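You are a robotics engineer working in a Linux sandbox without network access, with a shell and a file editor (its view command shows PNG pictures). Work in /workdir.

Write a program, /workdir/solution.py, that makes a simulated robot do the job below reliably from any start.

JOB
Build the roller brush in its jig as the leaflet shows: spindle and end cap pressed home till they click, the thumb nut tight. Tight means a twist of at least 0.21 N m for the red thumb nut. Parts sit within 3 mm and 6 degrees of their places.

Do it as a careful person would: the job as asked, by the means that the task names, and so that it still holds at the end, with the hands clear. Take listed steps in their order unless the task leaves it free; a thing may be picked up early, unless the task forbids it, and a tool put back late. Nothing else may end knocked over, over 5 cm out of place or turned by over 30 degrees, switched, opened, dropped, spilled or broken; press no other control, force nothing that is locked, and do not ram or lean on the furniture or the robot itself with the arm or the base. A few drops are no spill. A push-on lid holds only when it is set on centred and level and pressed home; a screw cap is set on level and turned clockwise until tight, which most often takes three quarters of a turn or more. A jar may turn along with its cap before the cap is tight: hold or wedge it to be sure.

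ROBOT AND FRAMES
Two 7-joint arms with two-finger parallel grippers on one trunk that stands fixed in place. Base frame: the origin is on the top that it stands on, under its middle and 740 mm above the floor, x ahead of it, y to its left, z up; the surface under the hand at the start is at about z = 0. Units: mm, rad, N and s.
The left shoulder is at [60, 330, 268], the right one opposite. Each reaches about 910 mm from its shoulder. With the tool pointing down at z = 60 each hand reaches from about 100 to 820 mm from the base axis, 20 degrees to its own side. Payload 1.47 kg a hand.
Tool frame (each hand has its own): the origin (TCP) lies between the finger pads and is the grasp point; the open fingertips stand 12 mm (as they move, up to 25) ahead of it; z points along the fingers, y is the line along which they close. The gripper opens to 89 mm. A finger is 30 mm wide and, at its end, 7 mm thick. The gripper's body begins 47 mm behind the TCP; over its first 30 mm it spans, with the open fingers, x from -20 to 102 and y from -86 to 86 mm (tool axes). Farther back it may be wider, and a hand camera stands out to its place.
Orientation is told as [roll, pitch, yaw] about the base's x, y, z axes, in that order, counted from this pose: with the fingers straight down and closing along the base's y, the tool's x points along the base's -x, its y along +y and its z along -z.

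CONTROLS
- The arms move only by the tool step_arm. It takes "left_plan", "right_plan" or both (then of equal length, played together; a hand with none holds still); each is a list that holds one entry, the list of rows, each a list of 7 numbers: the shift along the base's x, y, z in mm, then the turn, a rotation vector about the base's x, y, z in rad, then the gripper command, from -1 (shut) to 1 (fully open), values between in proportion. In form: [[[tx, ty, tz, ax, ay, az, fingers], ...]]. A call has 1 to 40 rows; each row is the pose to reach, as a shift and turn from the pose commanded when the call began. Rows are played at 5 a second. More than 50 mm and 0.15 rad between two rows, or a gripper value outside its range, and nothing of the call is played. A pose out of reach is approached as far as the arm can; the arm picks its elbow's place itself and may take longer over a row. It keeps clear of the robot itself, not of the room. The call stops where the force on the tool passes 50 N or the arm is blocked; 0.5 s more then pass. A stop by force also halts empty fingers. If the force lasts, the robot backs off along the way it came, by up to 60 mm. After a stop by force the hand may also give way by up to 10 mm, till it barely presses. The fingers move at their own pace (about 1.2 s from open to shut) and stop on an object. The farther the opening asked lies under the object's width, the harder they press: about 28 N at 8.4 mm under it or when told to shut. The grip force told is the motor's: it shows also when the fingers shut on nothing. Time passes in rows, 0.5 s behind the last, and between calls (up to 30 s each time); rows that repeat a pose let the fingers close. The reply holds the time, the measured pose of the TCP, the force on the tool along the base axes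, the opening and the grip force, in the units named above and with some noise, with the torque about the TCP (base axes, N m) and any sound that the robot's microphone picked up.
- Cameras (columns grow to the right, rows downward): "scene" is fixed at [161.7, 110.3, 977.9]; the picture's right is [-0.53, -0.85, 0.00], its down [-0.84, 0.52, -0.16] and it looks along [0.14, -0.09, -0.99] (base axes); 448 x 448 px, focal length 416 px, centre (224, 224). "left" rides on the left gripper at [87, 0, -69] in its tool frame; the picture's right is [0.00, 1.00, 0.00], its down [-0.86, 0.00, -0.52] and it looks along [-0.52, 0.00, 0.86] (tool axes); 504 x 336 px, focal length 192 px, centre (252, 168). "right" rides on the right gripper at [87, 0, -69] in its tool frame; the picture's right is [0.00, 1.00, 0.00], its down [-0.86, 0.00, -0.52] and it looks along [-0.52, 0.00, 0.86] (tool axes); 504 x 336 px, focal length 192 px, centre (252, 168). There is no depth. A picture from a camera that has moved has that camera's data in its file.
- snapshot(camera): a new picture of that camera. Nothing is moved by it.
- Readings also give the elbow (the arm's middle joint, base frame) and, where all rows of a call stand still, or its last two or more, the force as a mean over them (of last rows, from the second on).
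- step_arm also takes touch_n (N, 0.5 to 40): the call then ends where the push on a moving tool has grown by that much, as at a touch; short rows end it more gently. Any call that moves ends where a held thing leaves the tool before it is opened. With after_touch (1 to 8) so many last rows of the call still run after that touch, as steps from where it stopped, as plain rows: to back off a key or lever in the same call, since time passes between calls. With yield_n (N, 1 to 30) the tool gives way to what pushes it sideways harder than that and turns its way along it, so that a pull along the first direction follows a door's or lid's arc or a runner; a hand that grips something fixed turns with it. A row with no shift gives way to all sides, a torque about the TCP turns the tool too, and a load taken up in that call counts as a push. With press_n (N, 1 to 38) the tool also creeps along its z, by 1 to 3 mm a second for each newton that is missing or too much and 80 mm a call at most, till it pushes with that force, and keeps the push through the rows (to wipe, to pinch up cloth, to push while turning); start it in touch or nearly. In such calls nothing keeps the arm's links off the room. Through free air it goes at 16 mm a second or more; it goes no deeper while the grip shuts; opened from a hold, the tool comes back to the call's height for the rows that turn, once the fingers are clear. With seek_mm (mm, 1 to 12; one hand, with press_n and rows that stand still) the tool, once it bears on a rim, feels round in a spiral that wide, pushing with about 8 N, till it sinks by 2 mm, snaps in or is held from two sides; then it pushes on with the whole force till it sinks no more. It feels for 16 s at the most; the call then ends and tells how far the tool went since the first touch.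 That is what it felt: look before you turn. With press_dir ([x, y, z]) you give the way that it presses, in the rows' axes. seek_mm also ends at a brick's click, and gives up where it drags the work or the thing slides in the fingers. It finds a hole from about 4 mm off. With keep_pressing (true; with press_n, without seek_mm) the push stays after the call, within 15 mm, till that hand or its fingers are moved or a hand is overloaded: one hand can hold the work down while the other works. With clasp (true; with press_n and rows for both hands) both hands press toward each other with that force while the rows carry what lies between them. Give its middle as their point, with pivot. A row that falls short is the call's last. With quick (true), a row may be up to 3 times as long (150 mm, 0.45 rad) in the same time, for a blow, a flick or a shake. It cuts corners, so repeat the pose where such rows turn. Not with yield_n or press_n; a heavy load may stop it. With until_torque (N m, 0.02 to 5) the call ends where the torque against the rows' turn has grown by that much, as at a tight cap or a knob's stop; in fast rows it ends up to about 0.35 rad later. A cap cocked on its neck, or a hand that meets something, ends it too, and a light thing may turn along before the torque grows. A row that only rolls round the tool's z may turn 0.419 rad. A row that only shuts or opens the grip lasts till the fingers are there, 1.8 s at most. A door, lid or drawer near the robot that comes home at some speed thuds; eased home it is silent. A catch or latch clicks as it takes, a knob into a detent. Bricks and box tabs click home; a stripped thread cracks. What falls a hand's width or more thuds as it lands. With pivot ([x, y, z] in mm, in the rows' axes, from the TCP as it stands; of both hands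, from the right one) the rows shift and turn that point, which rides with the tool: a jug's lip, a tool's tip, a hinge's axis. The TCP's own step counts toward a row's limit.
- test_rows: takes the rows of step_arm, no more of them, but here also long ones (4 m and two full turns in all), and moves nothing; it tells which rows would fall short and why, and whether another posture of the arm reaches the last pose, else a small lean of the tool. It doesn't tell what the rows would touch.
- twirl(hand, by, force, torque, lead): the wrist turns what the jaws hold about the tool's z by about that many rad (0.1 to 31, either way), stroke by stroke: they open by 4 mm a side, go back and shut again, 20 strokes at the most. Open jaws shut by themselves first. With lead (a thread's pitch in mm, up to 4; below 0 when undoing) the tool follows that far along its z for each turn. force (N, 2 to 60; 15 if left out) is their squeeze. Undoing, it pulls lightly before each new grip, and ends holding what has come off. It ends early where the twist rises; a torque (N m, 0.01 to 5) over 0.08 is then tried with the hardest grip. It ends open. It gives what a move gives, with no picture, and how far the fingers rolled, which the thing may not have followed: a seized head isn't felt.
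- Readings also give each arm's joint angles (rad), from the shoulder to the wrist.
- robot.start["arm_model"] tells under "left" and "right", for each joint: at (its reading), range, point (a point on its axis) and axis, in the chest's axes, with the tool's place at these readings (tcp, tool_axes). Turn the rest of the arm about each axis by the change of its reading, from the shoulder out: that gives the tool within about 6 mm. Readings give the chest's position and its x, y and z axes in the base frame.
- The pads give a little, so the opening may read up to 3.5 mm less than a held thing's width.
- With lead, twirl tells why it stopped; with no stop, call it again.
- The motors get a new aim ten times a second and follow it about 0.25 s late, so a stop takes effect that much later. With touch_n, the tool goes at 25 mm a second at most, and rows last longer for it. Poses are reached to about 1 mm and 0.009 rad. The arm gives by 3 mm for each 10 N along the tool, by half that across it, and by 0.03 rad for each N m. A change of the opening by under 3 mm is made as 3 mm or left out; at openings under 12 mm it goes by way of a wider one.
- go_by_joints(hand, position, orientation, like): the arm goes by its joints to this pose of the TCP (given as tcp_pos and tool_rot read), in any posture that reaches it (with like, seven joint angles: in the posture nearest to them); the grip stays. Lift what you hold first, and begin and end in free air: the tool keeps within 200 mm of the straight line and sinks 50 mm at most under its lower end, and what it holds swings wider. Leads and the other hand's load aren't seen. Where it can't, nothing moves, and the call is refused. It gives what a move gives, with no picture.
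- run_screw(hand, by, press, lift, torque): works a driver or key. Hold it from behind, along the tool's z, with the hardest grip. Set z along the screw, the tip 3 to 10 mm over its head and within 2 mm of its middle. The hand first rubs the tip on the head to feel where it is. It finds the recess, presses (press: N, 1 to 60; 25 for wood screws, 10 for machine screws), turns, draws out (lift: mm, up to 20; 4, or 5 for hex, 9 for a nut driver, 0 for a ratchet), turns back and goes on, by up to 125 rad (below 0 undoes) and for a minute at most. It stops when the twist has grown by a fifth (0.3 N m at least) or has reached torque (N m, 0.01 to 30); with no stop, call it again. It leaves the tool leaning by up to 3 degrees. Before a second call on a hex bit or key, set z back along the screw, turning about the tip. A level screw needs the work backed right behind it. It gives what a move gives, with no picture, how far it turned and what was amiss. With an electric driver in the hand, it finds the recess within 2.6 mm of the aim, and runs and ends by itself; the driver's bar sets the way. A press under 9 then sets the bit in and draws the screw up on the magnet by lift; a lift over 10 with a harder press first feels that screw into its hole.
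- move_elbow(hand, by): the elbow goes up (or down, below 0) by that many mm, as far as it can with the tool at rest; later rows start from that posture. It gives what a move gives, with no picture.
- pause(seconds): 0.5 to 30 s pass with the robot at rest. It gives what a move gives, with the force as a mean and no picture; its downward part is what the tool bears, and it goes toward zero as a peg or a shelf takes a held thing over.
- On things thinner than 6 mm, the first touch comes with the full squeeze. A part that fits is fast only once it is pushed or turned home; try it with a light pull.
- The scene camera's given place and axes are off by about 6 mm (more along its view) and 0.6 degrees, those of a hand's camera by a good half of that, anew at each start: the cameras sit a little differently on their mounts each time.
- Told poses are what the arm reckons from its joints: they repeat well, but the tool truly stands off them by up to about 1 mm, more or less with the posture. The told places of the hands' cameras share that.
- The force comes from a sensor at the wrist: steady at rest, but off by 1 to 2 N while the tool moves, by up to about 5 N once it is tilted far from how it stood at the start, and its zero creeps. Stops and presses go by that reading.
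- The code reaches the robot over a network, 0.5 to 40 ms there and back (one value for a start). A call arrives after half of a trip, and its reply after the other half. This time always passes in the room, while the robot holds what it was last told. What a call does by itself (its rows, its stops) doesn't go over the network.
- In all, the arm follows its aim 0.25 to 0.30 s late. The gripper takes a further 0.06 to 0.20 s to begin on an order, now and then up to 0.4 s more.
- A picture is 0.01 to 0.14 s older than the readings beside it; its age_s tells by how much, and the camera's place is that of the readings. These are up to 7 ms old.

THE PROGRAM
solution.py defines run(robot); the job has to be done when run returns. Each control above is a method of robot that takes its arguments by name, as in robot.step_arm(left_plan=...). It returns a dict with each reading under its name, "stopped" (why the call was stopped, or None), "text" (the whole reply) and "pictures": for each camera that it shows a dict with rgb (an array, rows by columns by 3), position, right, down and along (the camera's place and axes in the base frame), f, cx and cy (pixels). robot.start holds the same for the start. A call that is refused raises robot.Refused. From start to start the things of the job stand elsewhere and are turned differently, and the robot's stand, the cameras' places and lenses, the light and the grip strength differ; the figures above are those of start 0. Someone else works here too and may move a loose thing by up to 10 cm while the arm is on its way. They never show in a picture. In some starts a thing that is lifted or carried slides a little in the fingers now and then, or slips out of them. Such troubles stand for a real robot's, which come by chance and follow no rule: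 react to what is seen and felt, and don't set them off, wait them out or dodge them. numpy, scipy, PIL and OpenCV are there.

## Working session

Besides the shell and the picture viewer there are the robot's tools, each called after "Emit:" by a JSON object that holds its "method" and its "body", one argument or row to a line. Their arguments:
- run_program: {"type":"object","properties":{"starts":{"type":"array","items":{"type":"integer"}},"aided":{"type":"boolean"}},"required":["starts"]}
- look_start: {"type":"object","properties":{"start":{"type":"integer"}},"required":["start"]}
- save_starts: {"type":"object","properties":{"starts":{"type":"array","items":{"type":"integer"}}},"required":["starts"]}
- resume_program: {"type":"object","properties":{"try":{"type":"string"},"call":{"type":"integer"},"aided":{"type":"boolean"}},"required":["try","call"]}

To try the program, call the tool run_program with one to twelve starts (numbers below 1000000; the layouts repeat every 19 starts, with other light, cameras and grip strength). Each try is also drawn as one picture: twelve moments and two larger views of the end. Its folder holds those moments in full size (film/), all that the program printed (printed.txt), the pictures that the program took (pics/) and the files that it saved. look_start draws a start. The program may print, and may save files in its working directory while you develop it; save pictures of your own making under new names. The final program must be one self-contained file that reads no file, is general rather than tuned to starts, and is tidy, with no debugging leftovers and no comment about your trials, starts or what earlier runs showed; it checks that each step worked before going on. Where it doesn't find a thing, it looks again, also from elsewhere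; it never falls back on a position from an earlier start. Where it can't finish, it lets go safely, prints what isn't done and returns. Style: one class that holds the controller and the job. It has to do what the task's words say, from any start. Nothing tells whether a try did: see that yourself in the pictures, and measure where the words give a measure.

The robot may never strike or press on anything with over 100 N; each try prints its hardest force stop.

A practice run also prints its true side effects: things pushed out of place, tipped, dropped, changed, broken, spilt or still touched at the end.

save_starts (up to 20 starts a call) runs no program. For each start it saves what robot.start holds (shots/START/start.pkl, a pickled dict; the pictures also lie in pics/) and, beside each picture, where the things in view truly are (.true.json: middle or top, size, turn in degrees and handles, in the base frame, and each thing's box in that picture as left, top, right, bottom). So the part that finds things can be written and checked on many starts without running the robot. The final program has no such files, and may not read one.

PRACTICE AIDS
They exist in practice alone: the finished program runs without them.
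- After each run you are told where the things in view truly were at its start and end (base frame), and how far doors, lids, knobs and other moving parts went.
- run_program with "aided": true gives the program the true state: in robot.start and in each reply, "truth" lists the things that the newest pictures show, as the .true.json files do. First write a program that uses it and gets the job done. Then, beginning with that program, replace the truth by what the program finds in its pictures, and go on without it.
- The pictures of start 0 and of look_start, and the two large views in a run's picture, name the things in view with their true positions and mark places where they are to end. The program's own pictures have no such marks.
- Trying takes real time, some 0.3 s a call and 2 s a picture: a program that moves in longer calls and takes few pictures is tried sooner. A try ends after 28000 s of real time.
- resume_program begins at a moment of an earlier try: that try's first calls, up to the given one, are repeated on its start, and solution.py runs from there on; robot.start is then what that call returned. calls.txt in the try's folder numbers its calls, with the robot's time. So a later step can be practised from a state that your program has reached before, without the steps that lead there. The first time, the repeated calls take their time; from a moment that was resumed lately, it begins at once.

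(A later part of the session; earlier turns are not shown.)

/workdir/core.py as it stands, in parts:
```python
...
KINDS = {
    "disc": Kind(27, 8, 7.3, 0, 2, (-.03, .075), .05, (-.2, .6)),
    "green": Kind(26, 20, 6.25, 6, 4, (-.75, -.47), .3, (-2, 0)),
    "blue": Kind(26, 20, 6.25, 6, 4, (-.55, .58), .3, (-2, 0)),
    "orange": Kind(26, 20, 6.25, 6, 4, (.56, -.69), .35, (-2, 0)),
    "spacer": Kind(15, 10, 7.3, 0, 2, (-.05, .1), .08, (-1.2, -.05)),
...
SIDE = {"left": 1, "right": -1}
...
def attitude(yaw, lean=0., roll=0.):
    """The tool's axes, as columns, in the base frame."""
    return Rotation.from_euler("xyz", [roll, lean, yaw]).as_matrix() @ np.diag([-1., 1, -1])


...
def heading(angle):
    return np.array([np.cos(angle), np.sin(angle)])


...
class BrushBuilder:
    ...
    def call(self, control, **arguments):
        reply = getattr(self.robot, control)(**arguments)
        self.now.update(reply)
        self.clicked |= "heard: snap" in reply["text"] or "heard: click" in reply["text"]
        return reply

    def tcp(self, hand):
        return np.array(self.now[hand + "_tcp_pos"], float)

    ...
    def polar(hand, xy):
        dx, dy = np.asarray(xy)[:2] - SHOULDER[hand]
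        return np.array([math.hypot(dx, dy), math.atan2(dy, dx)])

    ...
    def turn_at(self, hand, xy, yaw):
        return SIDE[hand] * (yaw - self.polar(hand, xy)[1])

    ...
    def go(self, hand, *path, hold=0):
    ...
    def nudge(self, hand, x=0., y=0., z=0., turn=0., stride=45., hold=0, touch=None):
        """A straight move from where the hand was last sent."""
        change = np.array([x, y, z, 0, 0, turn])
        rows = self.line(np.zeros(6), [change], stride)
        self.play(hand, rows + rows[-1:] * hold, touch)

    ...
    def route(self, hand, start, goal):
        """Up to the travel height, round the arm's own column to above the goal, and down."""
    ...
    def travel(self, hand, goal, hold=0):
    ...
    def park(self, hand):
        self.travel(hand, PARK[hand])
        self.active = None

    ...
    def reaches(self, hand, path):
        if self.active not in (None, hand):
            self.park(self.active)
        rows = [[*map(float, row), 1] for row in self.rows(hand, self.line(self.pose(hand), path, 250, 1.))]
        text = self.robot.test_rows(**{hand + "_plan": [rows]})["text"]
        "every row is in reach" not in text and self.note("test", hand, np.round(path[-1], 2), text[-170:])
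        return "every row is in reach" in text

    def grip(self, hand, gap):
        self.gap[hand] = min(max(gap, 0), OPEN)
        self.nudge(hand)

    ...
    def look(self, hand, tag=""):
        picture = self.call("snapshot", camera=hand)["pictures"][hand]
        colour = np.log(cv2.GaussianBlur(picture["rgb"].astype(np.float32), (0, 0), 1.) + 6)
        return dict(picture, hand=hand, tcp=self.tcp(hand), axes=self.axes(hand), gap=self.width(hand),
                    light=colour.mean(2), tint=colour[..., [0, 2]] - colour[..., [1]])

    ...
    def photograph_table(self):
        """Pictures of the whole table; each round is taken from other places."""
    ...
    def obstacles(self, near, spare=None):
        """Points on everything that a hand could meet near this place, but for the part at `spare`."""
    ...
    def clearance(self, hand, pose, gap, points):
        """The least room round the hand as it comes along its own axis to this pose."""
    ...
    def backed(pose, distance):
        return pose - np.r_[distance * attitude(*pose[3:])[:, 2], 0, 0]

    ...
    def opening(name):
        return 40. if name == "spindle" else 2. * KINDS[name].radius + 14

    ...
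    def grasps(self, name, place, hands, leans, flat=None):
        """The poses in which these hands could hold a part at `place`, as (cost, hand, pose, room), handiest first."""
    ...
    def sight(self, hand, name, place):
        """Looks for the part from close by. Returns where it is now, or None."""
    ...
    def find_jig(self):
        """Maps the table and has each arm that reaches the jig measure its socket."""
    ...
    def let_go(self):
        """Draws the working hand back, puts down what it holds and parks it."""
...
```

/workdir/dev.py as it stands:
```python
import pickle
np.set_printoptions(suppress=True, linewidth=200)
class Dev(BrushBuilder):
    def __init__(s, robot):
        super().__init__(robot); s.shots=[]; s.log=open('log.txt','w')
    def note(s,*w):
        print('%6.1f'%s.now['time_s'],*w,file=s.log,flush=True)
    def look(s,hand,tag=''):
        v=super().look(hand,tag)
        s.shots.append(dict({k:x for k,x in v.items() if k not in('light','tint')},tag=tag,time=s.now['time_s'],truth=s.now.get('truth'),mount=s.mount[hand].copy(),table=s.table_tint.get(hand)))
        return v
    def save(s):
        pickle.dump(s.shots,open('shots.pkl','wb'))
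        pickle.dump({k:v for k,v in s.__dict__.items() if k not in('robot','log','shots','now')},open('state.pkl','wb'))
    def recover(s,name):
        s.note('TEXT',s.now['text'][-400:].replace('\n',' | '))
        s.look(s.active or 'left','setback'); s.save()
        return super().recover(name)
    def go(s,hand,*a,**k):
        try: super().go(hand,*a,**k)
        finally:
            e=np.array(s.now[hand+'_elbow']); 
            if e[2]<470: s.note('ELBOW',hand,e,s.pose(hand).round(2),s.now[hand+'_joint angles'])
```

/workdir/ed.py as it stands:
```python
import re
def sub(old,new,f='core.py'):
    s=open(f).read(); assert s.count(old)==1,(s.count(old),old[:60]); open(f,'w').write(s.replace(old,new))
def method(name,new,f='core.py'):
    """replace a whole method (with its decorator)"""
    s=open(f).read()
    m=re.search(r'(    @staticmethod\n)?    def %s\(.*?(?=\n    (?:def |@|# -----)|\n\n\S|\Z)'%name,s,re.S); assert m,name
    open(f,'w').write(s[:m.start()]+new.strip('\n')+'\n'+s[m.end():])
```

Emit:
{"method": "resume_program", "body": {
  "try": "045_start195",
  "call": 408,
  "aided": true
}}

```text
start 195: the program ran to its end; ended at 794 s after 2 calls; force stops 0; side effects: none; picture: runs/047_start195/film.png
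truly, at the start (base frame, mm): guard disc middle [421.0, 442.0, 4.0], turned 151.0 degrees; green bristle ring middle [304.0, 458.0, 10.0], turned -169.0 degrees; brush spacer middle [322.0, 71.0, 5.0], turned 97.0 degrees; blue bristle ring middle [99.0, 167.0, 10.0], turned 12.0 degrees; brush spacer middle [296.0, -11.0, 5.0], turned 178.0 degrees; orange fin ring middle [346.0, 188.0, 10.0], turned 22.0 degrees; brush spacer middle [342.0, 284.0, 5.0], turned -118.0 degrees; blue bristle ring middle [206.0, 256.0, 10.0], turned -122.0 degrees; brush spacer middle [118.0, -37.0, 5.0], turned 70.0 degrees; green bristle ring middle [231.0, 24.0, 10.0], turned 81.0 degrees; guard disc middle [164.0, 417.0, 4.0], turned 45.0 degrees; ball bearing middle [370.0, -5.0, 40.0], turned -90.0 degrees; brush spindle middle [370.0, -65.0, 112.0], turned -90.0 degrees; red thumb nut middle [119.0, 58.0, 6.0], turned 120.0 degrees; black end cap middle [164.0, -189.0, 10.0], turned 121.0 degrees; dip tube middle [422.0, -200.0, 71.0], turned -90.0 degrees
truly, at the end (base frame, mm): guard disc middle [260.0, 160.0, 187.0], turned 142.0 degrees; green bristle ring middle [260.0, 160.0, 173.0], turned -158.0 degrees; brush spacer middle [260.0, 160.0, 68.0], turned 129.0 degrees; blue bristle ring middle [260.0, 160.0, 83.0], turned 30.0 degrees; brush spacer middle [260.0, 160.0, 128.0], turned -180.0 degrees; orange fin ring middle [260.0, 160.0, 113.0], turned 30.0 degrees; brush spacer middle [260.0, 160.0, 98.0], turned -127.0 degrees; blue bristle ring middle [260.0, 160.0, 143.0], turned -30.0 degrees; brush spacer middle [260.0, 160.0, 158.0], turned 36.0 degrees; green bristle ring middle [260.0, 160.0, 53.0], turned 90.0 degrees; guard disc middle [260.0, 160.0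, 39.0], turned 50.0 degrees; ball bearing middle [370.0, -5.0, 40.0], turned -90.0 degrees; brush spindle middle [260.0, 160.0, 114.0], turned -90.0 degrees; red thumb nut middle [260.0, 160.0, 197.0], turned 102.0 degrees; black end cap middle [164.0, -189.0, 10.0], turned 121.0 degrees; spindle block middle [370.0, -40.0, 21.0], turned -90.0 degrees
{'stopped': 'the twist at the wrist rose to the torque asked for', 'time_s': 794.1, 'left_tcp_pos': [260.5, 159.8, 219.3], 'left_tool_rot': [0.005, -0.003, 1.005], 'left_ft_force': [0.3, 0.4, 0.4], 'left_mean force': [0.28, 0.1, 0.35], 'left_torque': [-0.07, 0.05, 0.02], 'left_grip_width': 41.2, 'left_grasp_force': 0.1, 'left_joint angles': [1.351, -0.866, -0.529, 2.665, -0.412, 1.299, -1.028], 'left_elbow': [44.1, 524.9, 493.1]}
time_s: 794.1
left_tcp_pos: [260.5, 159.8, 219.3]
left_tool_rot: [0.005, -0.003, 1.005]
left_ft_force: [0.3, 0.4, 0.4]
left_mean force: [0.28, 0.1, 0.35]
left_torque: [-0.07, 0.05, 0.02]
left_grip_width: 41.2
left_grasp_force: 0.1
left_joint angles: [1.351, -0.866, -0.529, 2.665, -0.412, 1.299, -1.028]
left_elbow: [44.1, 524.9, 493.1]
right_tcp_pos: [330.8, -498.9, 339.7]
right_tool_rot: [0.0, 0.0
left [('guard disc', [260.0, 160.0, 187.0], 142.0, 0), ('green bristle ring', [260.0, 160.0, 173.0], -158.0, 0), ('brush spacer', [260.0, 160.0, 158.0], 36.0, 0), ('red thumb nut', [260.0, 160.0, 197.0], 102.0, 0)]
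scene [('guard disc', [260.0, 160.0, 187.0], 142.0, 0), ('green bristle ring', [260.0, 160.0, 173.0], -158.0, 0), ('brush spacer', [260.0, 160.0, 158.0], 36.0, 0), ('red thumb nut', [260.0, 160.0, 197.0], 102.0, 0)]
```

```bash
cd /workdir && cat > solution.py <<'E'
def rep(robot,r):
    print({k:v for k,v in r.items() if k in('stopped','time_s','left_tcp_pos','left_tool_rot','left_ft_force','left_torque','left_grip_width')})
    print([l for l in r['text'].split('\n') if not l.startswith(('left_','right_','chest'))])
    t=robot.snapshot(camera='left')['truth']; t=t['things'] if isinstance(t,dict) else t
    print([(x['name'][:9],x['centre'][2],x['foot_top_z'],x['yaw'],x['tilt']) for x in t if x['centre'][2]>165 and x['centre'][2]<230])
def run(robot):
    rep(robot,robot.start)
    for k in range(10):
        r=robot.twirl(hand='left',by=2.2,force=15,torque=.3,lead=1.25); rep(robot,r)
        if r['stopped'] and 'torque asked' in r['stopped']: break
E
```

```text
(no output)
```

Emit:
{"method": "resume_program", "body": {
  "try": "045_start195",
  "call": 407,
  "aided": true
}}

```text
start 195: the program ran to its end; ended at 815 s after 7 calls; force stops 0; side effects: none; picture: runs/048_start195/film.png
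truly, at the start (base frame, mm): guard disc middle [421.0, 442.0, 4.0], turned 151.0 degrees; green bristle ring middle [304.0, 458.0, 10.0], turned -169.0 degrees; brush spacer middle [322.0, 71.0, 5.0], turned 97.0 degrees; blue bristle ring middle [99.0, 167.0, 10.0], turned 12.0 degrees; brush spacer middle [296.0, -11.0, 5.0], turned 178.0 degrees; orange fin ring middle [346.0, 188.0, 10.0], turned 22.0 degrees; brush spacer middle [342.0, 284.0, 5.0], turned -118.0 degrees; blue bristle ring middle [206.0, 256.0, 10.0], turned -122.0 degrees; brush spacer middle [118.0, -37.0, 5.0], turned 70.0 degrees; green bristle ring middle [231.0, 24.0, 10.0], turned 81.0 degrees; guard disc middle [164.0, 417.0, 4.0], turned 45.0 degrees; ball bearing middle [370.0, -5.0, 40.0], turned -90.0 degrees; brush spindle middle [370.0, -65.0, 112.0], turned -90.0 degrees; red thumb nut middle [119.0, 58.0, 6.0], turned 120.0 degrees; black end cap middle [164.0, -189.0, 10.0], turned 121.0 degrees; dip tube middle [422.0, -200.0, 71.0], turned -90.0 degrees
truly, at the end (base frame, mm): guard disc middle [260.0, 160.0, 187.0], turned 142.0 degrees; green bristle ring middle [260.0, 160.0, 173.0], turned -158.0 degrees; brush spacer middle [260.0, 160.0, 68.0], turned 129.0 degrees; blue bristle ring middle [260.0, 160.0, 83.0], turned 30.0 degrees; brush spacer middle [260.0, 160.0, 128.0], turned -180.0 degrees; orange fin ring middle [260.0, 160.0, 113.0], turned 30.0 degrees; brush spacer middle [260.0, 160.0, 98.0], turned -127.0 degrees; blue bristle ring middle [260.0, 160.0, 143.0], turned -30.0 degrees; brush spacer middle [260.0, 160.0, 158.0], turned 36.0 degrees; green bristle ring middle [260.0, 160.0, 53.0], turned 90.0 degrees; guard disc middle [260.0, 160.0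, 39.0], turned 50.0 degrees; ball bearing middle [370.0, -5.0, 40.0], turned -90.0 degrees; brush spindle middle [260.0, 160.0, 114.0], turned -90.0 degrees; red thumb nut middle [260.0, 160.0, 197.0], turned 108.0 degrees; black end cap middle [164.0, -189.0, 10.0], turned 121.0 degrees; spindle block middle [370.0, -40.0, 21.0], turned -90.0 degrees
{'stopped': None, 'time_s': 756.6, 'left_tcp_pos': [260.2, 159.1, 221.8], 'left_tool_rot': [0.0, -0.001, 0.291], 'left_ft_force': [0.5, -0.1, 0.0], 'left_torque': [0.01, 0.07, 0.01], 'left_grip_width': 42.0}
['time_s: 756.6', "left joints allow a turn about the tool's z of: [2.269, -6.109]"]
[('guard dis', 187.0, [183.0, 191.0], 142.0, 0), ('green bri', 173.0, [163.0, 183.0], -158.0, 0), ('red thumb', 198.0, [192.0, 204.0], 121.0, 0)]
{'stopped': None, 'time_s': 773.5, 'left_tcp_pos': [260.8, 160.1, 220.5], 'left_tool_rot': [-0.004, 0.0, 0.183], 'left_ft_force': [0.3, 0.0, 0.0], 'left_torque': [0.0, 0.04, 0.02], 'left_grip_width': 41.2}
['time_s: 773.5', 'fingers rolled: 2.199', 'strokes: 3']
[('guard dis', 187.0, [183.0, 191.0], 142.0, 0), ('green bri', 173.0, [163.0, 183.0], -158.0, 0), ('red thumb', 198.0, [192.0, 204.0], -6.0, 0)]
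{'stopped': None, 'time_s': 790.8, 'left_tcp_pos': [260.5, 160.1, 219.5], 'left_tool_rot': [0.0, 0.0, 0.078], 'left_ft_force': [0.3, 0.1, 0.6], 'left_torque': [-0.01, 0.04, 0.01], 'left_grip_width': 41.2}
['time_s: 790.8', 'fingers rolled: 2.199', 'strokes: 3']
[('guard dis', 187.0, [183.0, 191.0], 142.0, 0), ('green bri', 173.0, [163.0, 183.0], -157.0, 0), ('red thumb', 197.0, [191.0, 203.0], -131.0, 0)]
{'stopped': 'the twist at the wrist rose to the torque asked for', 'time_s': 815.2, 'left_tcp_pos': [259.6, 159.9, 218.3], 'left_tool_rot': [0.002, -0.002, 0.053], 'left_ft_force': [0.3, 0.0, 0.3], 'left_torque': [-0.01, 0.04, 0.01], 'left_grip_width': 41.2}
['time_s: 815.2', 'fingers rolled: 1.588', 'strokes: 4', 'stopped: the twist at the wrist rose to the torque asked for']
[('guard dis', 187.0, [183.0, 191.0], 142.0, 0), ('green bri', 173.0, [163.0, 183.0], -158.0, 0), ('red thumb', 197.0, [191.0, 203.0], 108.0, 0)]
```

```bash
cd /workdir && sed -i 's/    for k in range(10):/    for k in range(0):/' solution.py
```

```text
(no output)
```

Emit:
{"method": "resume_program", "body": {
  "try": "045_start195",
  "call": 401,
  "aided": true
}}

```text
start 195: the program ran to its end; ended at 685 s after 1 calls; force stops 0; side effects: none; picture: runs/049_start195/film.png
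truly, at the start (base frame, mm): guard disc middle [421.0, 442.0, 4.0], turned 151.0 degrees; green bristle ring middle [304.0, 458.0, 10.0], turned -169.0 degrees; brush spacer middle [322.0, 71.0, 5.0], turned 97.0 degrees; blue bristle ring middle [99.0, 167.0, 10.0], turned 12.0 degrees; brush spacer middle [296.0, -11.0, 5.0], turned 178.0 degrees; orange fin ring middle [346.0, 188.0, 10.0], turned 22.0 degrees; brush spacer middle [342.0, 284.0, 5.0], turned -118.0 degrees; blue bristle ring middle [206.0, 256.0, 10.0], turned -122.0 degrees; brush spacer middle [118.0, -37.0, 5.0], turned 70.0 degrees; green bristle ring middle [231.0, 24.0, 10.0], turned 81.0 degrees; guard disc middle [164.0, 417.0, 4.0], turned 45.0 degrees; ball bearing middle [370.0, -5.0, 40.0], turned -90.0 degrees; brush spindle middle [370.0, -65.0, 112.0], turned -90.0 degrees; red thumb nut middle [119.0, 58.0, 6.0], turned 120.0 degrees; black end cap middle [164.0, -189.0, 10.0], turned 121.0 degrees; dip tube middle [422.0, -200.0, 71.0], turned -90.0 degrees
truly, at the end (base frame, mm): guard disc middle [260.0, 160.0, 186.0], turned 152.0 degrees; green bristle ring middle [260.0, 160.0, 172.0], turned -150.0 degrees; brush spacer middle [260.0, 160.0, 68.0], turned 129.0 degrees; blue bristle ring middle [260.0, 160.0, 83.0], turned 30.0 degrees; orange fin ring middle [260.0, 160.0, 113.0], turned 30.0 degrees; brush spacer middle [260.0, 160.0, 98.0], turned -127.0 degrees; blue bristle ring middle [260.0, 160.0, 142.0], turned -30.0 degrees; green bristle ring middle [260.0, 160.0, 53.0], turned 91.0 degrees; guard disc middle [260.0, 160.0, 39.0], turned 50.0 degrees; ball bearing middle [370.0, -5.0, 40.0], turned -90.0 degrees; brush spindle middle [260.0, 160.0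, 114.0], turned -90.0 degrees; red thumb nut middle [260.0, 160.0, 201.0], turned -153.0 degrees; black end cap middle [164.0, -189.0, 10.0], turned 121.0 degrees; spindle block middle [370.0, -40.0, 21.0], turned -90.0 degrees; roller brush leaflet middle [543.0, 102.0, 133.0], turned -95.0 degrees; sprayer leaflet middle [569.0, -500.0, 133.0], turned -90.0 degrees
{'stopped': None, 'time_s': 684.8, 'left_tcp_pos': [260.3, 159.5, 220.6], 'left_tool_rot': [-0.009, -0.015, -1.642], 'left_ft_force': [0.4, -0.1, 0.2], 'left_torque': [0.0, 0.06, 0.02], 'left_grip_width': 42.0}
['time_s: 684.8', 'fingers rolled: 17.628', 'strokes: 7']
[('guard dis', 186.0, [182.0, 190.0], 152.0, 0), ('green bri', 172.0, [162.0, 182.0], -150.0, 0), ('red thumb', 201.0, [195.0, 207.0], -153.0, 0)]
```

Emit:
{"method": "resume_program", "body": {
  "try": "045_start195",
  "call": 404,
  "aided": true
}}

```text
start 195: the program ran to its end; ended at 752 s after 1 calls; force stops 0; side effects: none; picture: runs/050_start195/film.png
truly, at the start (base frame, mm): guard disc middle [421.0, 442.0, 4.0], turned 151.0 degrees; green bristle ring middle [304.0, 458.0, 10.0], turned -169.0 degrees; brush spacer middle [322.0, 71.0, 5.0], turned 97.0 degrees; blue bristle ring middle [99.0, 167.0, 10.0], turned 12.0 degrees; brush spacer middle [296.0, -11.0, 5.0], turned 178.0 degrees; orange fin ring middle [346.0, 188.0, 10.0], turned 22.0 degrees; brush spacer middle [342.0, 284.0, 5.0], turned -118.0 degrees; blue bristle ring middle [206.0, 256.0, 10.0], turned -122.0 degrees; brush spacer middle [118.0, -37.0, 5.0], turned 70.0 degrees; green bristle ring middle [231.0, 24.0, 10.0], turned 81.0 degrees; guard disc middle [164.0, 417.0, 4.0], turned 45.0 degrees; ball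 bearing middle [370.0, -5.0, 40.0], turned -90.0 degrees; brush spindle middle [370.0, -65.0, 112.0], turned -90.0 degrees; red thumb nut middle [119.0, 58.0, 6.0], turned 120.0 degrees; black end cap middle [164.0, -189.0, 10.0], turned 121.0 degrees; dip tube middle [422.0, -200.0, 71.0], turned -90.0 degrees
truly, at the end (base frame, mm): guard disc middle [260.0, 160.0, 187.0], turned 142.0 degrees; green bristle ring middle [260.0, 160.0, 173.0], turned -158.0 degrees; brush spacer middle [260.0, 160.0, 68.0], turned 129.0 degrees; blue bristle ring middle [260.0, 160.0, 83.0], turned 30.0 degrees; brush spacer middle [260.0, 160.0, 128.0], turned -180.0 degrees; orange fin ring middle [260.0, 160.0, 113.0], turned 30.0 degrees; brush spacer middle [260.0, 160.0, 98.0], turned -127.0 degrees; blue bristle ring middle [260.0, 160.0, 143.0], turned -30.0 degrees; brush spacer middle [260.0, 160.0, 158.0], turned 36.0 degrees; green bristle ring middle [260.0, 160.0, 53.0], turned 90.0 degrees; guard disc middle [260.0, 160.0, 39.0], turned 50.0 degrees; ball bearing middle [370.0, -5.0, 40.0], turned -90.0 degrees; brush spindle middle [260.0, 160.0, 114.0], turned -90.0 degrees; red thumb nut middle [260.0, 160.0, 198.0], turned 121.0 degrees; black end cap middle [164.0, -189.0, 10.0], turned 121.0 degrees; spindle block middle [370.0, -40.0, 21.0], turned -90.0 degrees
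{'stopped': None, 'time_s': 752.2, 'left_tcp_pos': [260.2, 159.8, 216.5], 'left_tool_rot': [0.002, -0.01, -0.564], 'left_ft_force': [0.3, -0.1, 0.1], 'left_torque': [0.01, 0.04, 0.02], 'left_grip_width': 42.0}
['time_s: 752.2', 'fingers rolled: 13.422', 'strokes: 7']
[('guard dis', 187.0, [183.0, 191.0], 142.0, 0), ('green bri', 173.0, [163.0, 183.0], -158.0, 0), ('red thumb', 198.0, [192.0, 204.0], 121.0, 0)]
```

```bash
cd /workdir && cat > t6.py <<'E'
def run(robot):
    b=Dev(robot); h='left'; b.active=h; b.gap[h]=42
    def rep(tag):
        r=dict(b.now); b.look(h); t=b.now['truth']; t=t['things'] if isinstance(t,dict) else t
        print(tag,r['time_s'],(r.get('stopped') or '')[:52],b.tcp(h),[l for l in r['text'].split('\n') if l.startswith(('fingers','strokes'))],[(x['name'][:5],x['centre'][2],x['yaw']) for x in t if 165<x['centre'][2]<230])
    rep('start'); stops=0
    for k in range(8):
        b.go(h,[260.5,159.8,222.4,.3,0],hold=1); z=b.tcp(h)[2]
        r=b.call('twirl',hand=h,by=9,force=15,torque=.3,lead=1.25); rep('tw %.1f'%z)
        stops=stops+1 if 'torque asked' in (r['stopped'] or '') else 0
        if stops==2: break
E
cat core.py dev.py t6.py > solution.py
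```

```text
(no output)
```

Emit:
{"method": "resume_program", "body": {
  "try": "045_start195",
  "call": 401,
  "aided": true
}}

```text
start 195: the program ran to its end; ended at 812 s after 13 calls; force stops 0; side effects: none; picture: runs/051_start195/film.png
truly, at the start (base frame, mm): guard disc middle [421.0, 442.0, 4.0], turned 151.0 degrees; green bristle ring middle [304.0, 458.0, 10.0], turned -169.0 degrees; brush spacer middle [322.0, 71.0, 5.0], turned 97.0 degrees; blue bristle ring middle [99.0, 167.0, 10.0], turned 12.0 degrees; brush spacer middle [296.0, -11.0, 5.0], turned 178.0 degrees; orange fin ring middle [346.0, 188.0, 10.0], turned 22.0 degrees; brush spacer middle [342.0, 284.0, 5.0], turned -118.0 degrees; blue bristle ring middle [206.0, 256.0, 10.0], turned -122.0 degrees; brush spacer middle [118.0, -37.0, 5.0], turned 70.0 degrees; green bristle ring middle [231.0, 24.0, 10.0], turned 81.0 degrees; guard disc middle [164.0, 417.0, 4.0], turned 45.0 degrees; ball bearing middle [370.0, -5.0, 40.0], turned -90.0 degrees; brush spindle middle [370.0, -65.0, 112.0], turned -90.0 degrees; red thumb nut middle [119.0, 58.0, 6.0], turned 120.0 degrees; black end cap middle [164.0, -189.0, 10.0], turned 121.0 degrees; dip tube middle [422.0, -200.0, 71.0], turned -90.0 degrees
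truly, at the end (base frame, mm): guard disc middle [260.0, 160.0, 187.0], turned 151.0 degrees; green bristle ring middle [260.0, 160.0, 173.0], turned -151.0 degrees; brush spacer middle [260.0, 160.0, 68.0], turned 129.0 degrees; blue bristle ring middle [260.0, 160.0, 83.0], turned 30.0 degrees; brush spacer middle [260.0, 160.0, 128.0], turned -180.0 degrees; orange fin ring middle [260.0, 160.0, 113.0], turned 30.0 degrees; brush spacer middle [260.0, 160.0, 98.0], turned -127.0 degrees; blue bristle ring middle [260.0, 160.0, 143.0], turned -30.0 degrees; brush spacer middle [260.0, 160.0, 158.0], turned 35.0 degrees; green bristle ring middle [260.0, 160.0, 53.0], turned 91.0 degrees; guard disc middle [260.0, 160.0, 39.0], turned 50.0 degrees; ball bearing middle [370.0, -5.0, 40.0], turned -90.0 degrees; brush spindle middle [260.0, 160.0, 114.0], turned -90.0 degrees; red thumb nut middle [260.0, 160.0, 197.0], turned 105.0 degrees; black end cap middle [164.0, -189.0, 10.0], turned 121.0 degrees; spindle block middle [370.0, -40.0, 21.0], turned -90.0 degrees
start 684.8  [260.3 159.5 220.6] ['fingers rolled: 17.628', 'strokes: 7'] [('guard', 186.0, 152.0), ('green', 172.0, -150.0), ('red t', 201.0, -153.0)]
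tw 222.3 728.6  [260.6 160.4 218.7] ['fingers rolled: 9.006', 'strokes: 5'] [('guard', 187.0, 152.0), ('green', 173.0, -150.0), ('red t', 199.0, 53.0)]
tw 222.3 770.2  [260.4 159.4 219.1] ['fingers rolled: 9.006', 'strokes: 5'] [('guard', 187.0, 152.0), ('green', 173.0, -150.0), ('red t', 197.0, -102.0)]
tw 222.9 797.4 the twist at the wrist rose to the torque asked for [260.4 159.9 221.9] ['fingers rolled: 2.374', 'strokes: 4'] [('guard', 187.0, 151.0), ('green', 173.0, -151.0), ('red t', 197.0, 105.0)]
tw 222.4 812.4 the twist at the wrist rose to the torque asked for [260.5 159.9 222.4] ['fingers rolled: 0.017', 'strokes: 2'] [('guard', 187.0, 151.0), ('green', 173.0, -151.0), ('red t', 197.0, 105.0)]
```

```bash
cd /workdir && grep -n "def screw_nut" -A22 core.py && grep -n "def recover" -B1 -A16 core.py && grep -n "def pick" -A48 core.py
```

```text
1004:    def screw_nut(self):
1005-        """Screws the nut down; it counts as tight once a fresh grip, too, is stopped by the torque."""
1006-        hand = self.fitter = self.fitter or self.put_on("nut", THREAD_TOP + 3)
1007-        stops = 0
1008-        for _ in range(8):
1009-            if not self.holding:
1010-                self.gap[hand] = self.opening("nut")
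1011-                height = self.stack_top + 3.5  # the fingertips follow the thread down and must not rub on the disc
1012-                self.travel(hand, self.over_socket(hand, height, self.yaw_at_jig(hand)), hold=1)
1013-                self.aim(hand, .6)
1014-            self.holding, self.held = None, np.array([0, 0, KINDS["nut"].tips + tip_length(2 * KINDS["nut"].radius)])
1015-            reply = self.call("twirl", hand=hand, by=31, force=15, torque=NUT_TORQUE, lead=NUT_PITCH)
1016-            self.note("twirl", reply["stopped"], self.part(hand).round(1), reply["fingers rolled"], reply["strokes"])
1017-            self.gap[hand] = self.opening("nut")
1018-            stops = stops + 1 if "torque asked" in (reply["stopped"] or "") else 0
1019-            if stops == 2:
1020-                return
1021-        raise Setback("the nut didn't get tight")
1022-
1023-    def press_cap(self):
1024-        """Sets the cap on the bearing and presses it home with the shut fingertips."""
1025-        hand = self.fitter = self.fitter or self.put_on("cap", CAP_SEAT + 4)
1026-        if self.holding:
1092-
1093:    def recover(self, name):
1094-        """Clears up after a setback; tells whether the part has come to its place all the same."""
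1095-        hand = self.active
1096-        over_jig = hand in self.socket and math.dist(self.tcp(hand)[:2], self.socket[hand][:2]) < 12
1097-        dropped_there = over_jig and not self.holding and name in STACK + ["bearing"]
1098-        self.let_go()
1099-        if dropped_there and self.shows(hand, name, self.seat(name)):
1100-            return True
1101-        if self.socket:
1102-            self.survey()
1103-        return False
1104-
1105-    def persist(self, name):
1106-        """Mounts the next part, clearing up and trying again after a setback; tells whether that worked."""
1107-        for attempt in range(6):
1108-            try:
1109-                if not (attempt and self.recover(name)):
719:    def pick(self, name):
720-        """Grips a part of this kind; returns the hand."""
721-        kind = KINDS[name]
722-        for _ in range(6):
723-            place = self.expected(name)
724-            hand, pose = self.plan_grasp(name, place)
725-            self.gap[hand] = self.opening(name)
726-            self.travel(hand, self.backed(pose, 90), hold=1)
727-            seen = self.sight(hand, name, place)
728-            if seen is None:
729-                self.misses.append((hand, pose))
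730-                self.survey()
731-            elif np.linalg.norm(seen - place) < 10:
732-                break
733-        else:
734-            raise Setback(f"the {name} isn't where it was seen")
735-        pose[:3] += seen - place
736-        self.misses.append((hand, pose))
737-        self.go(hand, self.backed(pose, 45 if name == "spindle" else 30))
738-        self.nudge(hand, *(pose[:3] - self.tcp(hand)), touch=6)
739-        if self.tcp(hand)[2] > pose[2] + 3:
740-            self.go(hand, self.backed(pose, 90))
741-            raise Setback(f"the {hand} hand didn't get down to the {name}")
742-        if name == "spindle":
743-            closer = self.steel_rim(self.study(self.look(hand, "collar")), name, seen)
744-            seen = seen if closer is None else closer
745-        self.grip(hand, 2 * kind.radius - 12)
746-        held = (seen - self.tcp(hand)) @ self.axes(hand)
747-        self.note("gripped", name, self.width(hand), held.round(2), self.pose(hand).round(2))
748-        if not -3 < self.width(hand) - 2 * kind.radius < 1.2:
749-            self.grip(hand, self.opening(name))
750-            self.go(hand, self.backed(pose, 90))
751-            self.mirages.append(seen[:2])
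752-            raise Setback(f"the fingers didn't close on the {name}")
753-        self.misses.pop()
754-        self.forget(seen)
755-        self.holding, self.held, self.taken_at = name, held * [1, 0, 1], self.pose(hand)
756-        return hand
757-
758-    def release(self, hand):
759-        name, self.holding = self.holding, None
760-        self.grip(hand, self.opening(name))
761-        self.note("released", name, self.tcp(hand), [l for l in self.now["text"].split("\n") if "heard" in l])
762-
763-    def free_spots(self, name, near):
764-        """Other free spots on the table from which an upright hand can take a part to the jig, nearest first."""
765-        spots = [np.array([x, y, 0.]) for x in range(130, 470, 20) for y in range(-320, 600, 20)
766-                 if math.dist((x, y), near[:2]) > 25 and math.dist((x, y), self.jig[:2]) > 110]
767-        for spot in sorted(spots, key=lambda spot: math.dist(spot[:2], near[:2])):
```

```bash
cd /workdir && python3 - <<'E'
from ed import *
sub('''        for _ in range(8):
            if not self.holding:
                self.gap[hand] = self.opening("nut")
                height = self.stack_top + 3.5  # the fingertips follow the thread down and must not rub on the disc
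''','''        for _ in range(12):
            if not self.holding:
                self.gap[hand] = self.opening("nut")
                height = self.stack_top + 3.5  # the fingertips sink in each twirl and must not rub on the disc
''')
sub('by=31, force=15','by=9, force=15')
E
cat > t7.py <<'E'
class Mk(Dev):
    def stand(s,name):
        kind=KINDS[name]
        for nm,xy in [l for l in s.loose if l[0]==name]:
            place=np.r_[xy,0]
            for cost,hand,pose,room in s.grasps(name,place,SIDE,(-.785,)):
                if room<3: continue
                held=(place-pose[:3])@attitude(*pose[3:]); mid=(place+[0,0,kind.height/2]-pose[:3])@attitude(*pose[3:])
                put=np.r_[place+[0,0,kind.radius+1]-attitude(pose[3],.785)@mid,pose[3],.785]
                if s.clearance(hand,put,s.opening(name),s.obstacles(place,spare=place))<3: continue
                wrist=np.linalg.norm([s.polar(hand,place)[0],0]+247*math.sin(.785)*heading(s.turn_at(hand,place,pose[3])))
                if not 212<wrist<560: continue
                up=np.array([0,0,110,0,0.])
                if not s.reaches(hand,[*s.route(hand,s.pose(hand),s.backed(pose,90)),pose,pose+up,put+up,put,s.backed(put,90),s.backed(put,90)+up]): continue
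                s.gap[hand]=s.opening(name); s.travel(hand,s.backed(pose,90),hold=1)
                seen=s.sight(hand,name,place)
                if seen is None: break
                pose[:3]+=seen-place; put[:3]+=seen-place
                s.go(hand,s.backed(pose,30)); s.nudge(hand,*(pose[:3]-s.tcp(hand)),touch=6)
                s.grip(hand,2*kind.radius-12)
                s.go(hand,pose+up,put+up,put+up/6); s.nudge(hand,z=-22,touch=3)
                s.grip(hand,s.opening(name)); s.go(hand,s.backed(s.pose(hand),90),s.backed(s.pose(hand),90)+up)
                print('stood',name,seen.round()); return
        print('could not',name)
def run(robot):
    b=Mk(robot)
    try:
        b.find_jig()
        for name in ('spacer','green','blue','orange','disc','nut','cap'):
            try: b.stand(name)
            except (Setback,robot.Refused) as e: print(name,e); b.let_go()
        b.shots=[]
        for k in range(4): b.photograph_table()
        b.park(b.active)
        t={}
        for sh in b.shots:
            x=sh['truth']; x=x['things'] if isinstance(x,dict) else x
            for y in x: t[y['name'],tuple(y['centre'])]=y
        print([(y['name'],y['centre'],y['yaw'],y['tilt']) for y in t.values() if y.get('tilt',0)>10])
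    finally: b.save()
E
cat core.py dev.py t7.py > solution.py
```

```text
(no output)
```

Emit:
{"method": "run_program", "body": {
  "starts": [3,6,7,13],
  "aided": true
}}

```text
start 3: the program ran to its end; ended at 255 s after 178 calls; force stops 0; side effects: none; picture: runs/052_start3/film.png
truly, at the start (base frame, mm): guard disc middle [107.0, 189.0, 4.0], turned 105.0 degrees; green bristle ring middle [247.0, 484.0, 10.0], turned -125.0 degrees; brush spacer middle [220.0, 25.0, 5.0], turned 15.0 degrees; blue bristle ring middle [421.0, 303.0, 10.0], turned 52.0 degrees; brush spacer middle [438.0, 135.0, 5.0], turned -152.0 degrees; orange fin ring middle [514.0, 315.0, 10.0], turned 17.0 degrees; brush spacer middle [419.0, 193.0, 5.0], turned 153.0 degrees; blue bristle ring middle [513.0, 181.0, 10.0], turned -137.0 degrees; brush spacer middle [335.0, 315.0, 5.0], turned -166.0 degrees; green bristle ring middle [329.0, 443.0, 10.0], turned -98.0 degrees; guard disc middle [517.0, 73.0, 4.0], turned 87.0 degrees; ball bearing middle [455.0, -16.0, 40.0], turned -79.0 degrees; brush spindle middle [466.0, -75.0, 112.0], turned -79.0 degrees; red thumb nut middle [340.0, -54.0, 6.0], turned 121.0 degrees; black end cap middle [282.0, 57.0, 10.0], turned 1.0 degrees; spindle block middle [462.0, -50.0, 21.0], turned -79.0 degrees
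truly, at the end (base frame, mm): guard disc middle [107.0, 189.0, 4.0], turned 105.0 degrees; green bristle ring middle [247.0, 484.0, 10.0], turned -125.0 degrees; brush spacer middle [225.0, 26.0, 15.0], turned -3.0 degrees; blue bristle ring middle [421.0, 303.0, 10.0], turned 52.0 degrees; brush spacer middle [438.0, 135.0, 5.0], turned -152.0 degrees; orange fin ring middle [514.0, 315.0, 10.0], turned 17.0 degrees; brush spacer middle [419.0, 193.0, 5.0], turned 153.0 degrees; blue bristle ring middle [513.0, 181.0, 10.0], turned -137.0 degrees; brush spacer middle [335.0, 315.0, 5.0], turned -166.0 degrees; green bristle ring middle [329.0, 443.0, 10.0], turned -98.0 degrees; guard disc middle [517.0, 73.0, 4.0], turned 87.0 degrees; ball bearing middle [455.0, -16.0, 40.0], turned -79.0 degrees; brush spindle middle [466.0, -75.0, 112.0], turned -79.0 degrees; red thumb nut middle [340.0, -54.0, 6.0], turned 121.0 degrees; black end cap middle [281.0, 54.0, 10.0], turned 0.0 degrees; blue neck ring middle [255.0, -404.0, 5.0], turned -90.0 degrees
stood spacer [218.  25.   0.]
could not green
could not blue
could not orange
disc the right arm fell short
could not nut
stood cap [282.  80.   0.]
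[('brush spacer', [225.0, 26.0, 15.0], -3.0, 90)]

start 6: the program ran to its end; ended at 234 s after 173 calls; force stops 0; side effects: none; picture: runs/052_start6/film.png
truly, at the start (base frame, mm): guard disc middle [453.0, 391.0, 4.0], turned -74.0 degrees; green bristle ring middle [317.0, -4.0, 10.0], turned -34.0 degrees; brush spacer middle [416.0, 58.0, 5.0], turned 162.0 degrees; blue bristle ring middle [331.0, 327.0, 10.0], turned -3.0 degrees; brush spacer middle [335.0, -111.0, 5.0], turned -5.0 degrees; orange fin ring middle [253.0, 344.0, 10.0], turned -83.0 degrees; brush spacer middle [251.0, -194.0, 5.0], turned 163.0 degrees; blue bristle ring middle [334.0, 243.0, 10.0], turned 4.0 degrees; brush spacer middle [168.0, -19.0, 5.0], turned -120.0 degrees; green bristle ring middle [426.0, 287.0, 10.0], turned -34.0 degrees; guard disc middle [429.0, 154.0, 4.0], turned 54.0 degrees; ball bearing middle [478.0, -57.0, 40.0], turned -90.0 degrees; brush spindle middle [478.0, -117.0, 112.0], turned -90.0 degrees; red thumb nut middle [396.0, -47.0, 6.0], turned 85.0 degrees; black end cap middle [484.0, 78.0, 10.0], turned 34.0 degrees; dip tube middle [465.0, -250.0, 71.0], turned -90.0 degrees
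truly, at the end (base frame, mm): guard disc middle [453.0, 391.0, 4.0], turned -74.0 degrees; green bristle ring middle [321.0, -3.0, 27.0], turned -25.0 degrees; brush spacer middle [416.0, 58.0, 5.0], turned 162.0 degrees; blue bristle ring middle [331.0, 327.0, 10.0], turned -3.0 degrees; brush spacer middle [335.0, -111.0, 5.0], turned -5.0 degrees; orange fin ring middle [253.0, 344.0, 10.0], turned -83.0 degrees; brush spacer middle [251.0, -194.0, 5.0], turned 163.0 degrees; blue bristle ring middle [336.0, 241.0, 27.0], turned -40.0 degrees; brush spacer middle [168.0, -19.0, 5.0], turned -120.0 degrees; green bristle ring middle [426.0, 287.0, 10.0], turned -34.0 degrees; guard disc middle [429.0, 154.0, 4.0], turned 54.0 degrees; ball bearing middle [478.0, -57.0, 40.0], turned -90.0 degrees; brush spindle middle [478.0, -117.0, 112.0], turned -90.0 degrees; red thumb nut middle [396.0, -47.0, 6.0], turned 85.0 degrees; black end cap middle [484.0, 78.0, 10.0], turned 34.0 degrees; blue bottle middle [340.0, -340.0, 61.0], turned -90.0 degrees
could not spacer
stood green [319.  -2.   0.]
stood blue [334. 243.   0.]
could not orange
could not disc
could not nut
could not cap
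[('green bristle ring', [321.0, -3.0, 27.0], -25.0, 90), ('blue bristle ring', [336.0, 241.0, 27.0], -40.0, 90)]

start 7: the program ran to its end; ended at 230 s after 164 calls; force stops 0; side effects: none; picture: runs/052_start7/film.png
truly, at the start (base frame, mm): guard disc middle [348.0, 385.0, 4.0], turned -115.0 degrees; green bristle ring middle [201.0, 36.0, 10.0], turned -105.0 degrees; brush spacer middle [164.0, 280.0, 5.0], turned -104.0 degrees; blue bristle ring middle [482.0, 445.0, 10.0], turned -55.0 degrees; brush spacer middle [417.0, -13.0, 5.0], turned 45.0 degrees; orange fin ring middle [392.0, 160.0, 10.0], turned -30.0 degrees; brush spacer middle [223.0, 151.0, 5.0], turned -68.0 degrees; blue bristle ring middle [256.0, 226.0, 10.0], turned 172.0 degrees; brush spacer middle [142.0, 193.0, 5.0], turned 145.0 degrees; green bristle ring middle [254.0, 309.0, 10.0], turned -109.0 degrees; guard disc middle [316.0, -10.0, 4.0], turned 116.0 degrees; ball bearing middle [409.0, -81.0, 40.0], turned -85.0 degrees; brush spindle middle [414.0, -141.0, 112.0], turned -85.0 degrees; black end cap middle [533.0, -158.0, 10.0], turned 54.0 degrees; roller brush leaflet middle [598.0, 114.0, 133.0], turned -88.0 degrees; dip tube middle [472.0, -250.0, 71.0], turned -90.0 degrees
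truly, at the end (base frame, mm): guard disc middle [348.0, 385.0, 4.0], turned -115.0 degrees; green bristle ring middle [201.0, 36.0, 10.0], turned -105.0 degrees; brush spacer middle [164.0, 280.0, 5.0], turned -104.0 degrees; blue bristle ring middle [482.0, 445.0, 10.0], turned -55.0 degrees; brush spacer middle [417.0, -13.0, 5.0], turned 45.0 degrees; orange fin ring middle [396.0, 174.0, 10.0], turned -30.0 degrees; brush spacer middle [223.0, 151.0, 5.0], turned -68.0 degrees; blue bristle ring middle [256.0, 226.0, 10.0], turned 172.0 degrees; brush spacer middle [142.0, 193.0, 5.0], turned 145.0 degrees; green bristle ring middle [254.0, 309.0, 10.0], turned -109.0 degrees; guard disc middle [316.0, -10.0, 4.0], turned 116.0 degrees; ball bearing middle [409.0, -81.0, 40.0], turned -85.0 degrees; brush spindle middle [414.0, -141.0, 112.0], turned -85.0 degrees; red thumb nut middle [75.0, 3.0, 6.0], turned -176.0 degrees; black end cap middle [533.0, -158.0, 10.0], turned 54.0 degrees; blue bottle middle [290.0, -340.0, 61.0], turned -90.0 degrees
could not spacer
could not green
could not blue
stood orange [395. 182.   0.]
could not disc
could not nut
could not cap
[]

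start 13: the program ran to its end; ended at 220 s after 168 calls; force stops 0; side effects: none; picture: runs/052_start13/film.png
truly, at the start (base frame, mm): guard disc middle [442.0, 136.0, 4.0], turned -135.0 degrees; green bristle ring middle [79.0, 97.0, 10.0], turned -170.0 degrees; brush spacer middle [425.0, -233.0, 5.0], turned 87.0 degrees; blue bristle ring middle [306.0, 145.0, 10.0], turned 8.0 degrees; brush spacer middle [233.0, -30.0, 5.0], turned -4.0 degrees; orange fin ring middle [351.0, 51.0, 10.0], turned 146.0 degrees; brush spacer middle [480.0, 5.0, 5.0], turned 84.0 degrees; blue bristle ring middle [209.0, -200.0, 10.0], turned -3.0 degrees; brush spacer middle [67.0, -194.0, 5.0], turned 129.0 degrees; green bristle ring middle [272.0, 300.0, 10.0], turned -51.0 degrees; guard disc middle [316.0, -146.0, 4.0], turned 158.0 degrees; ball bearing middle [409.0, -77.0, 40.0], turned -70.0 degrees; brush spindle middle [429.0, -133.0, 112.0], turned -70.0 degrees; red thumb nut middle [181.0, -342.0, 6.0], turned -150.0 degrees; black end cap middle [443.0, -322.0, 10.0], turned 109.0 degrees; spindle block middle [421.0, -110.0, 21.0], turned -70.0 degrees
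truly, at the end (base frame, mm): 
spacer the right arm stopped: stopped in row 1 (right hand): the held thing left the tool; the commanded pose is now the measured one
could not green
could not blue
could not orange
could not disc
could not nut
could not cap
[]
```

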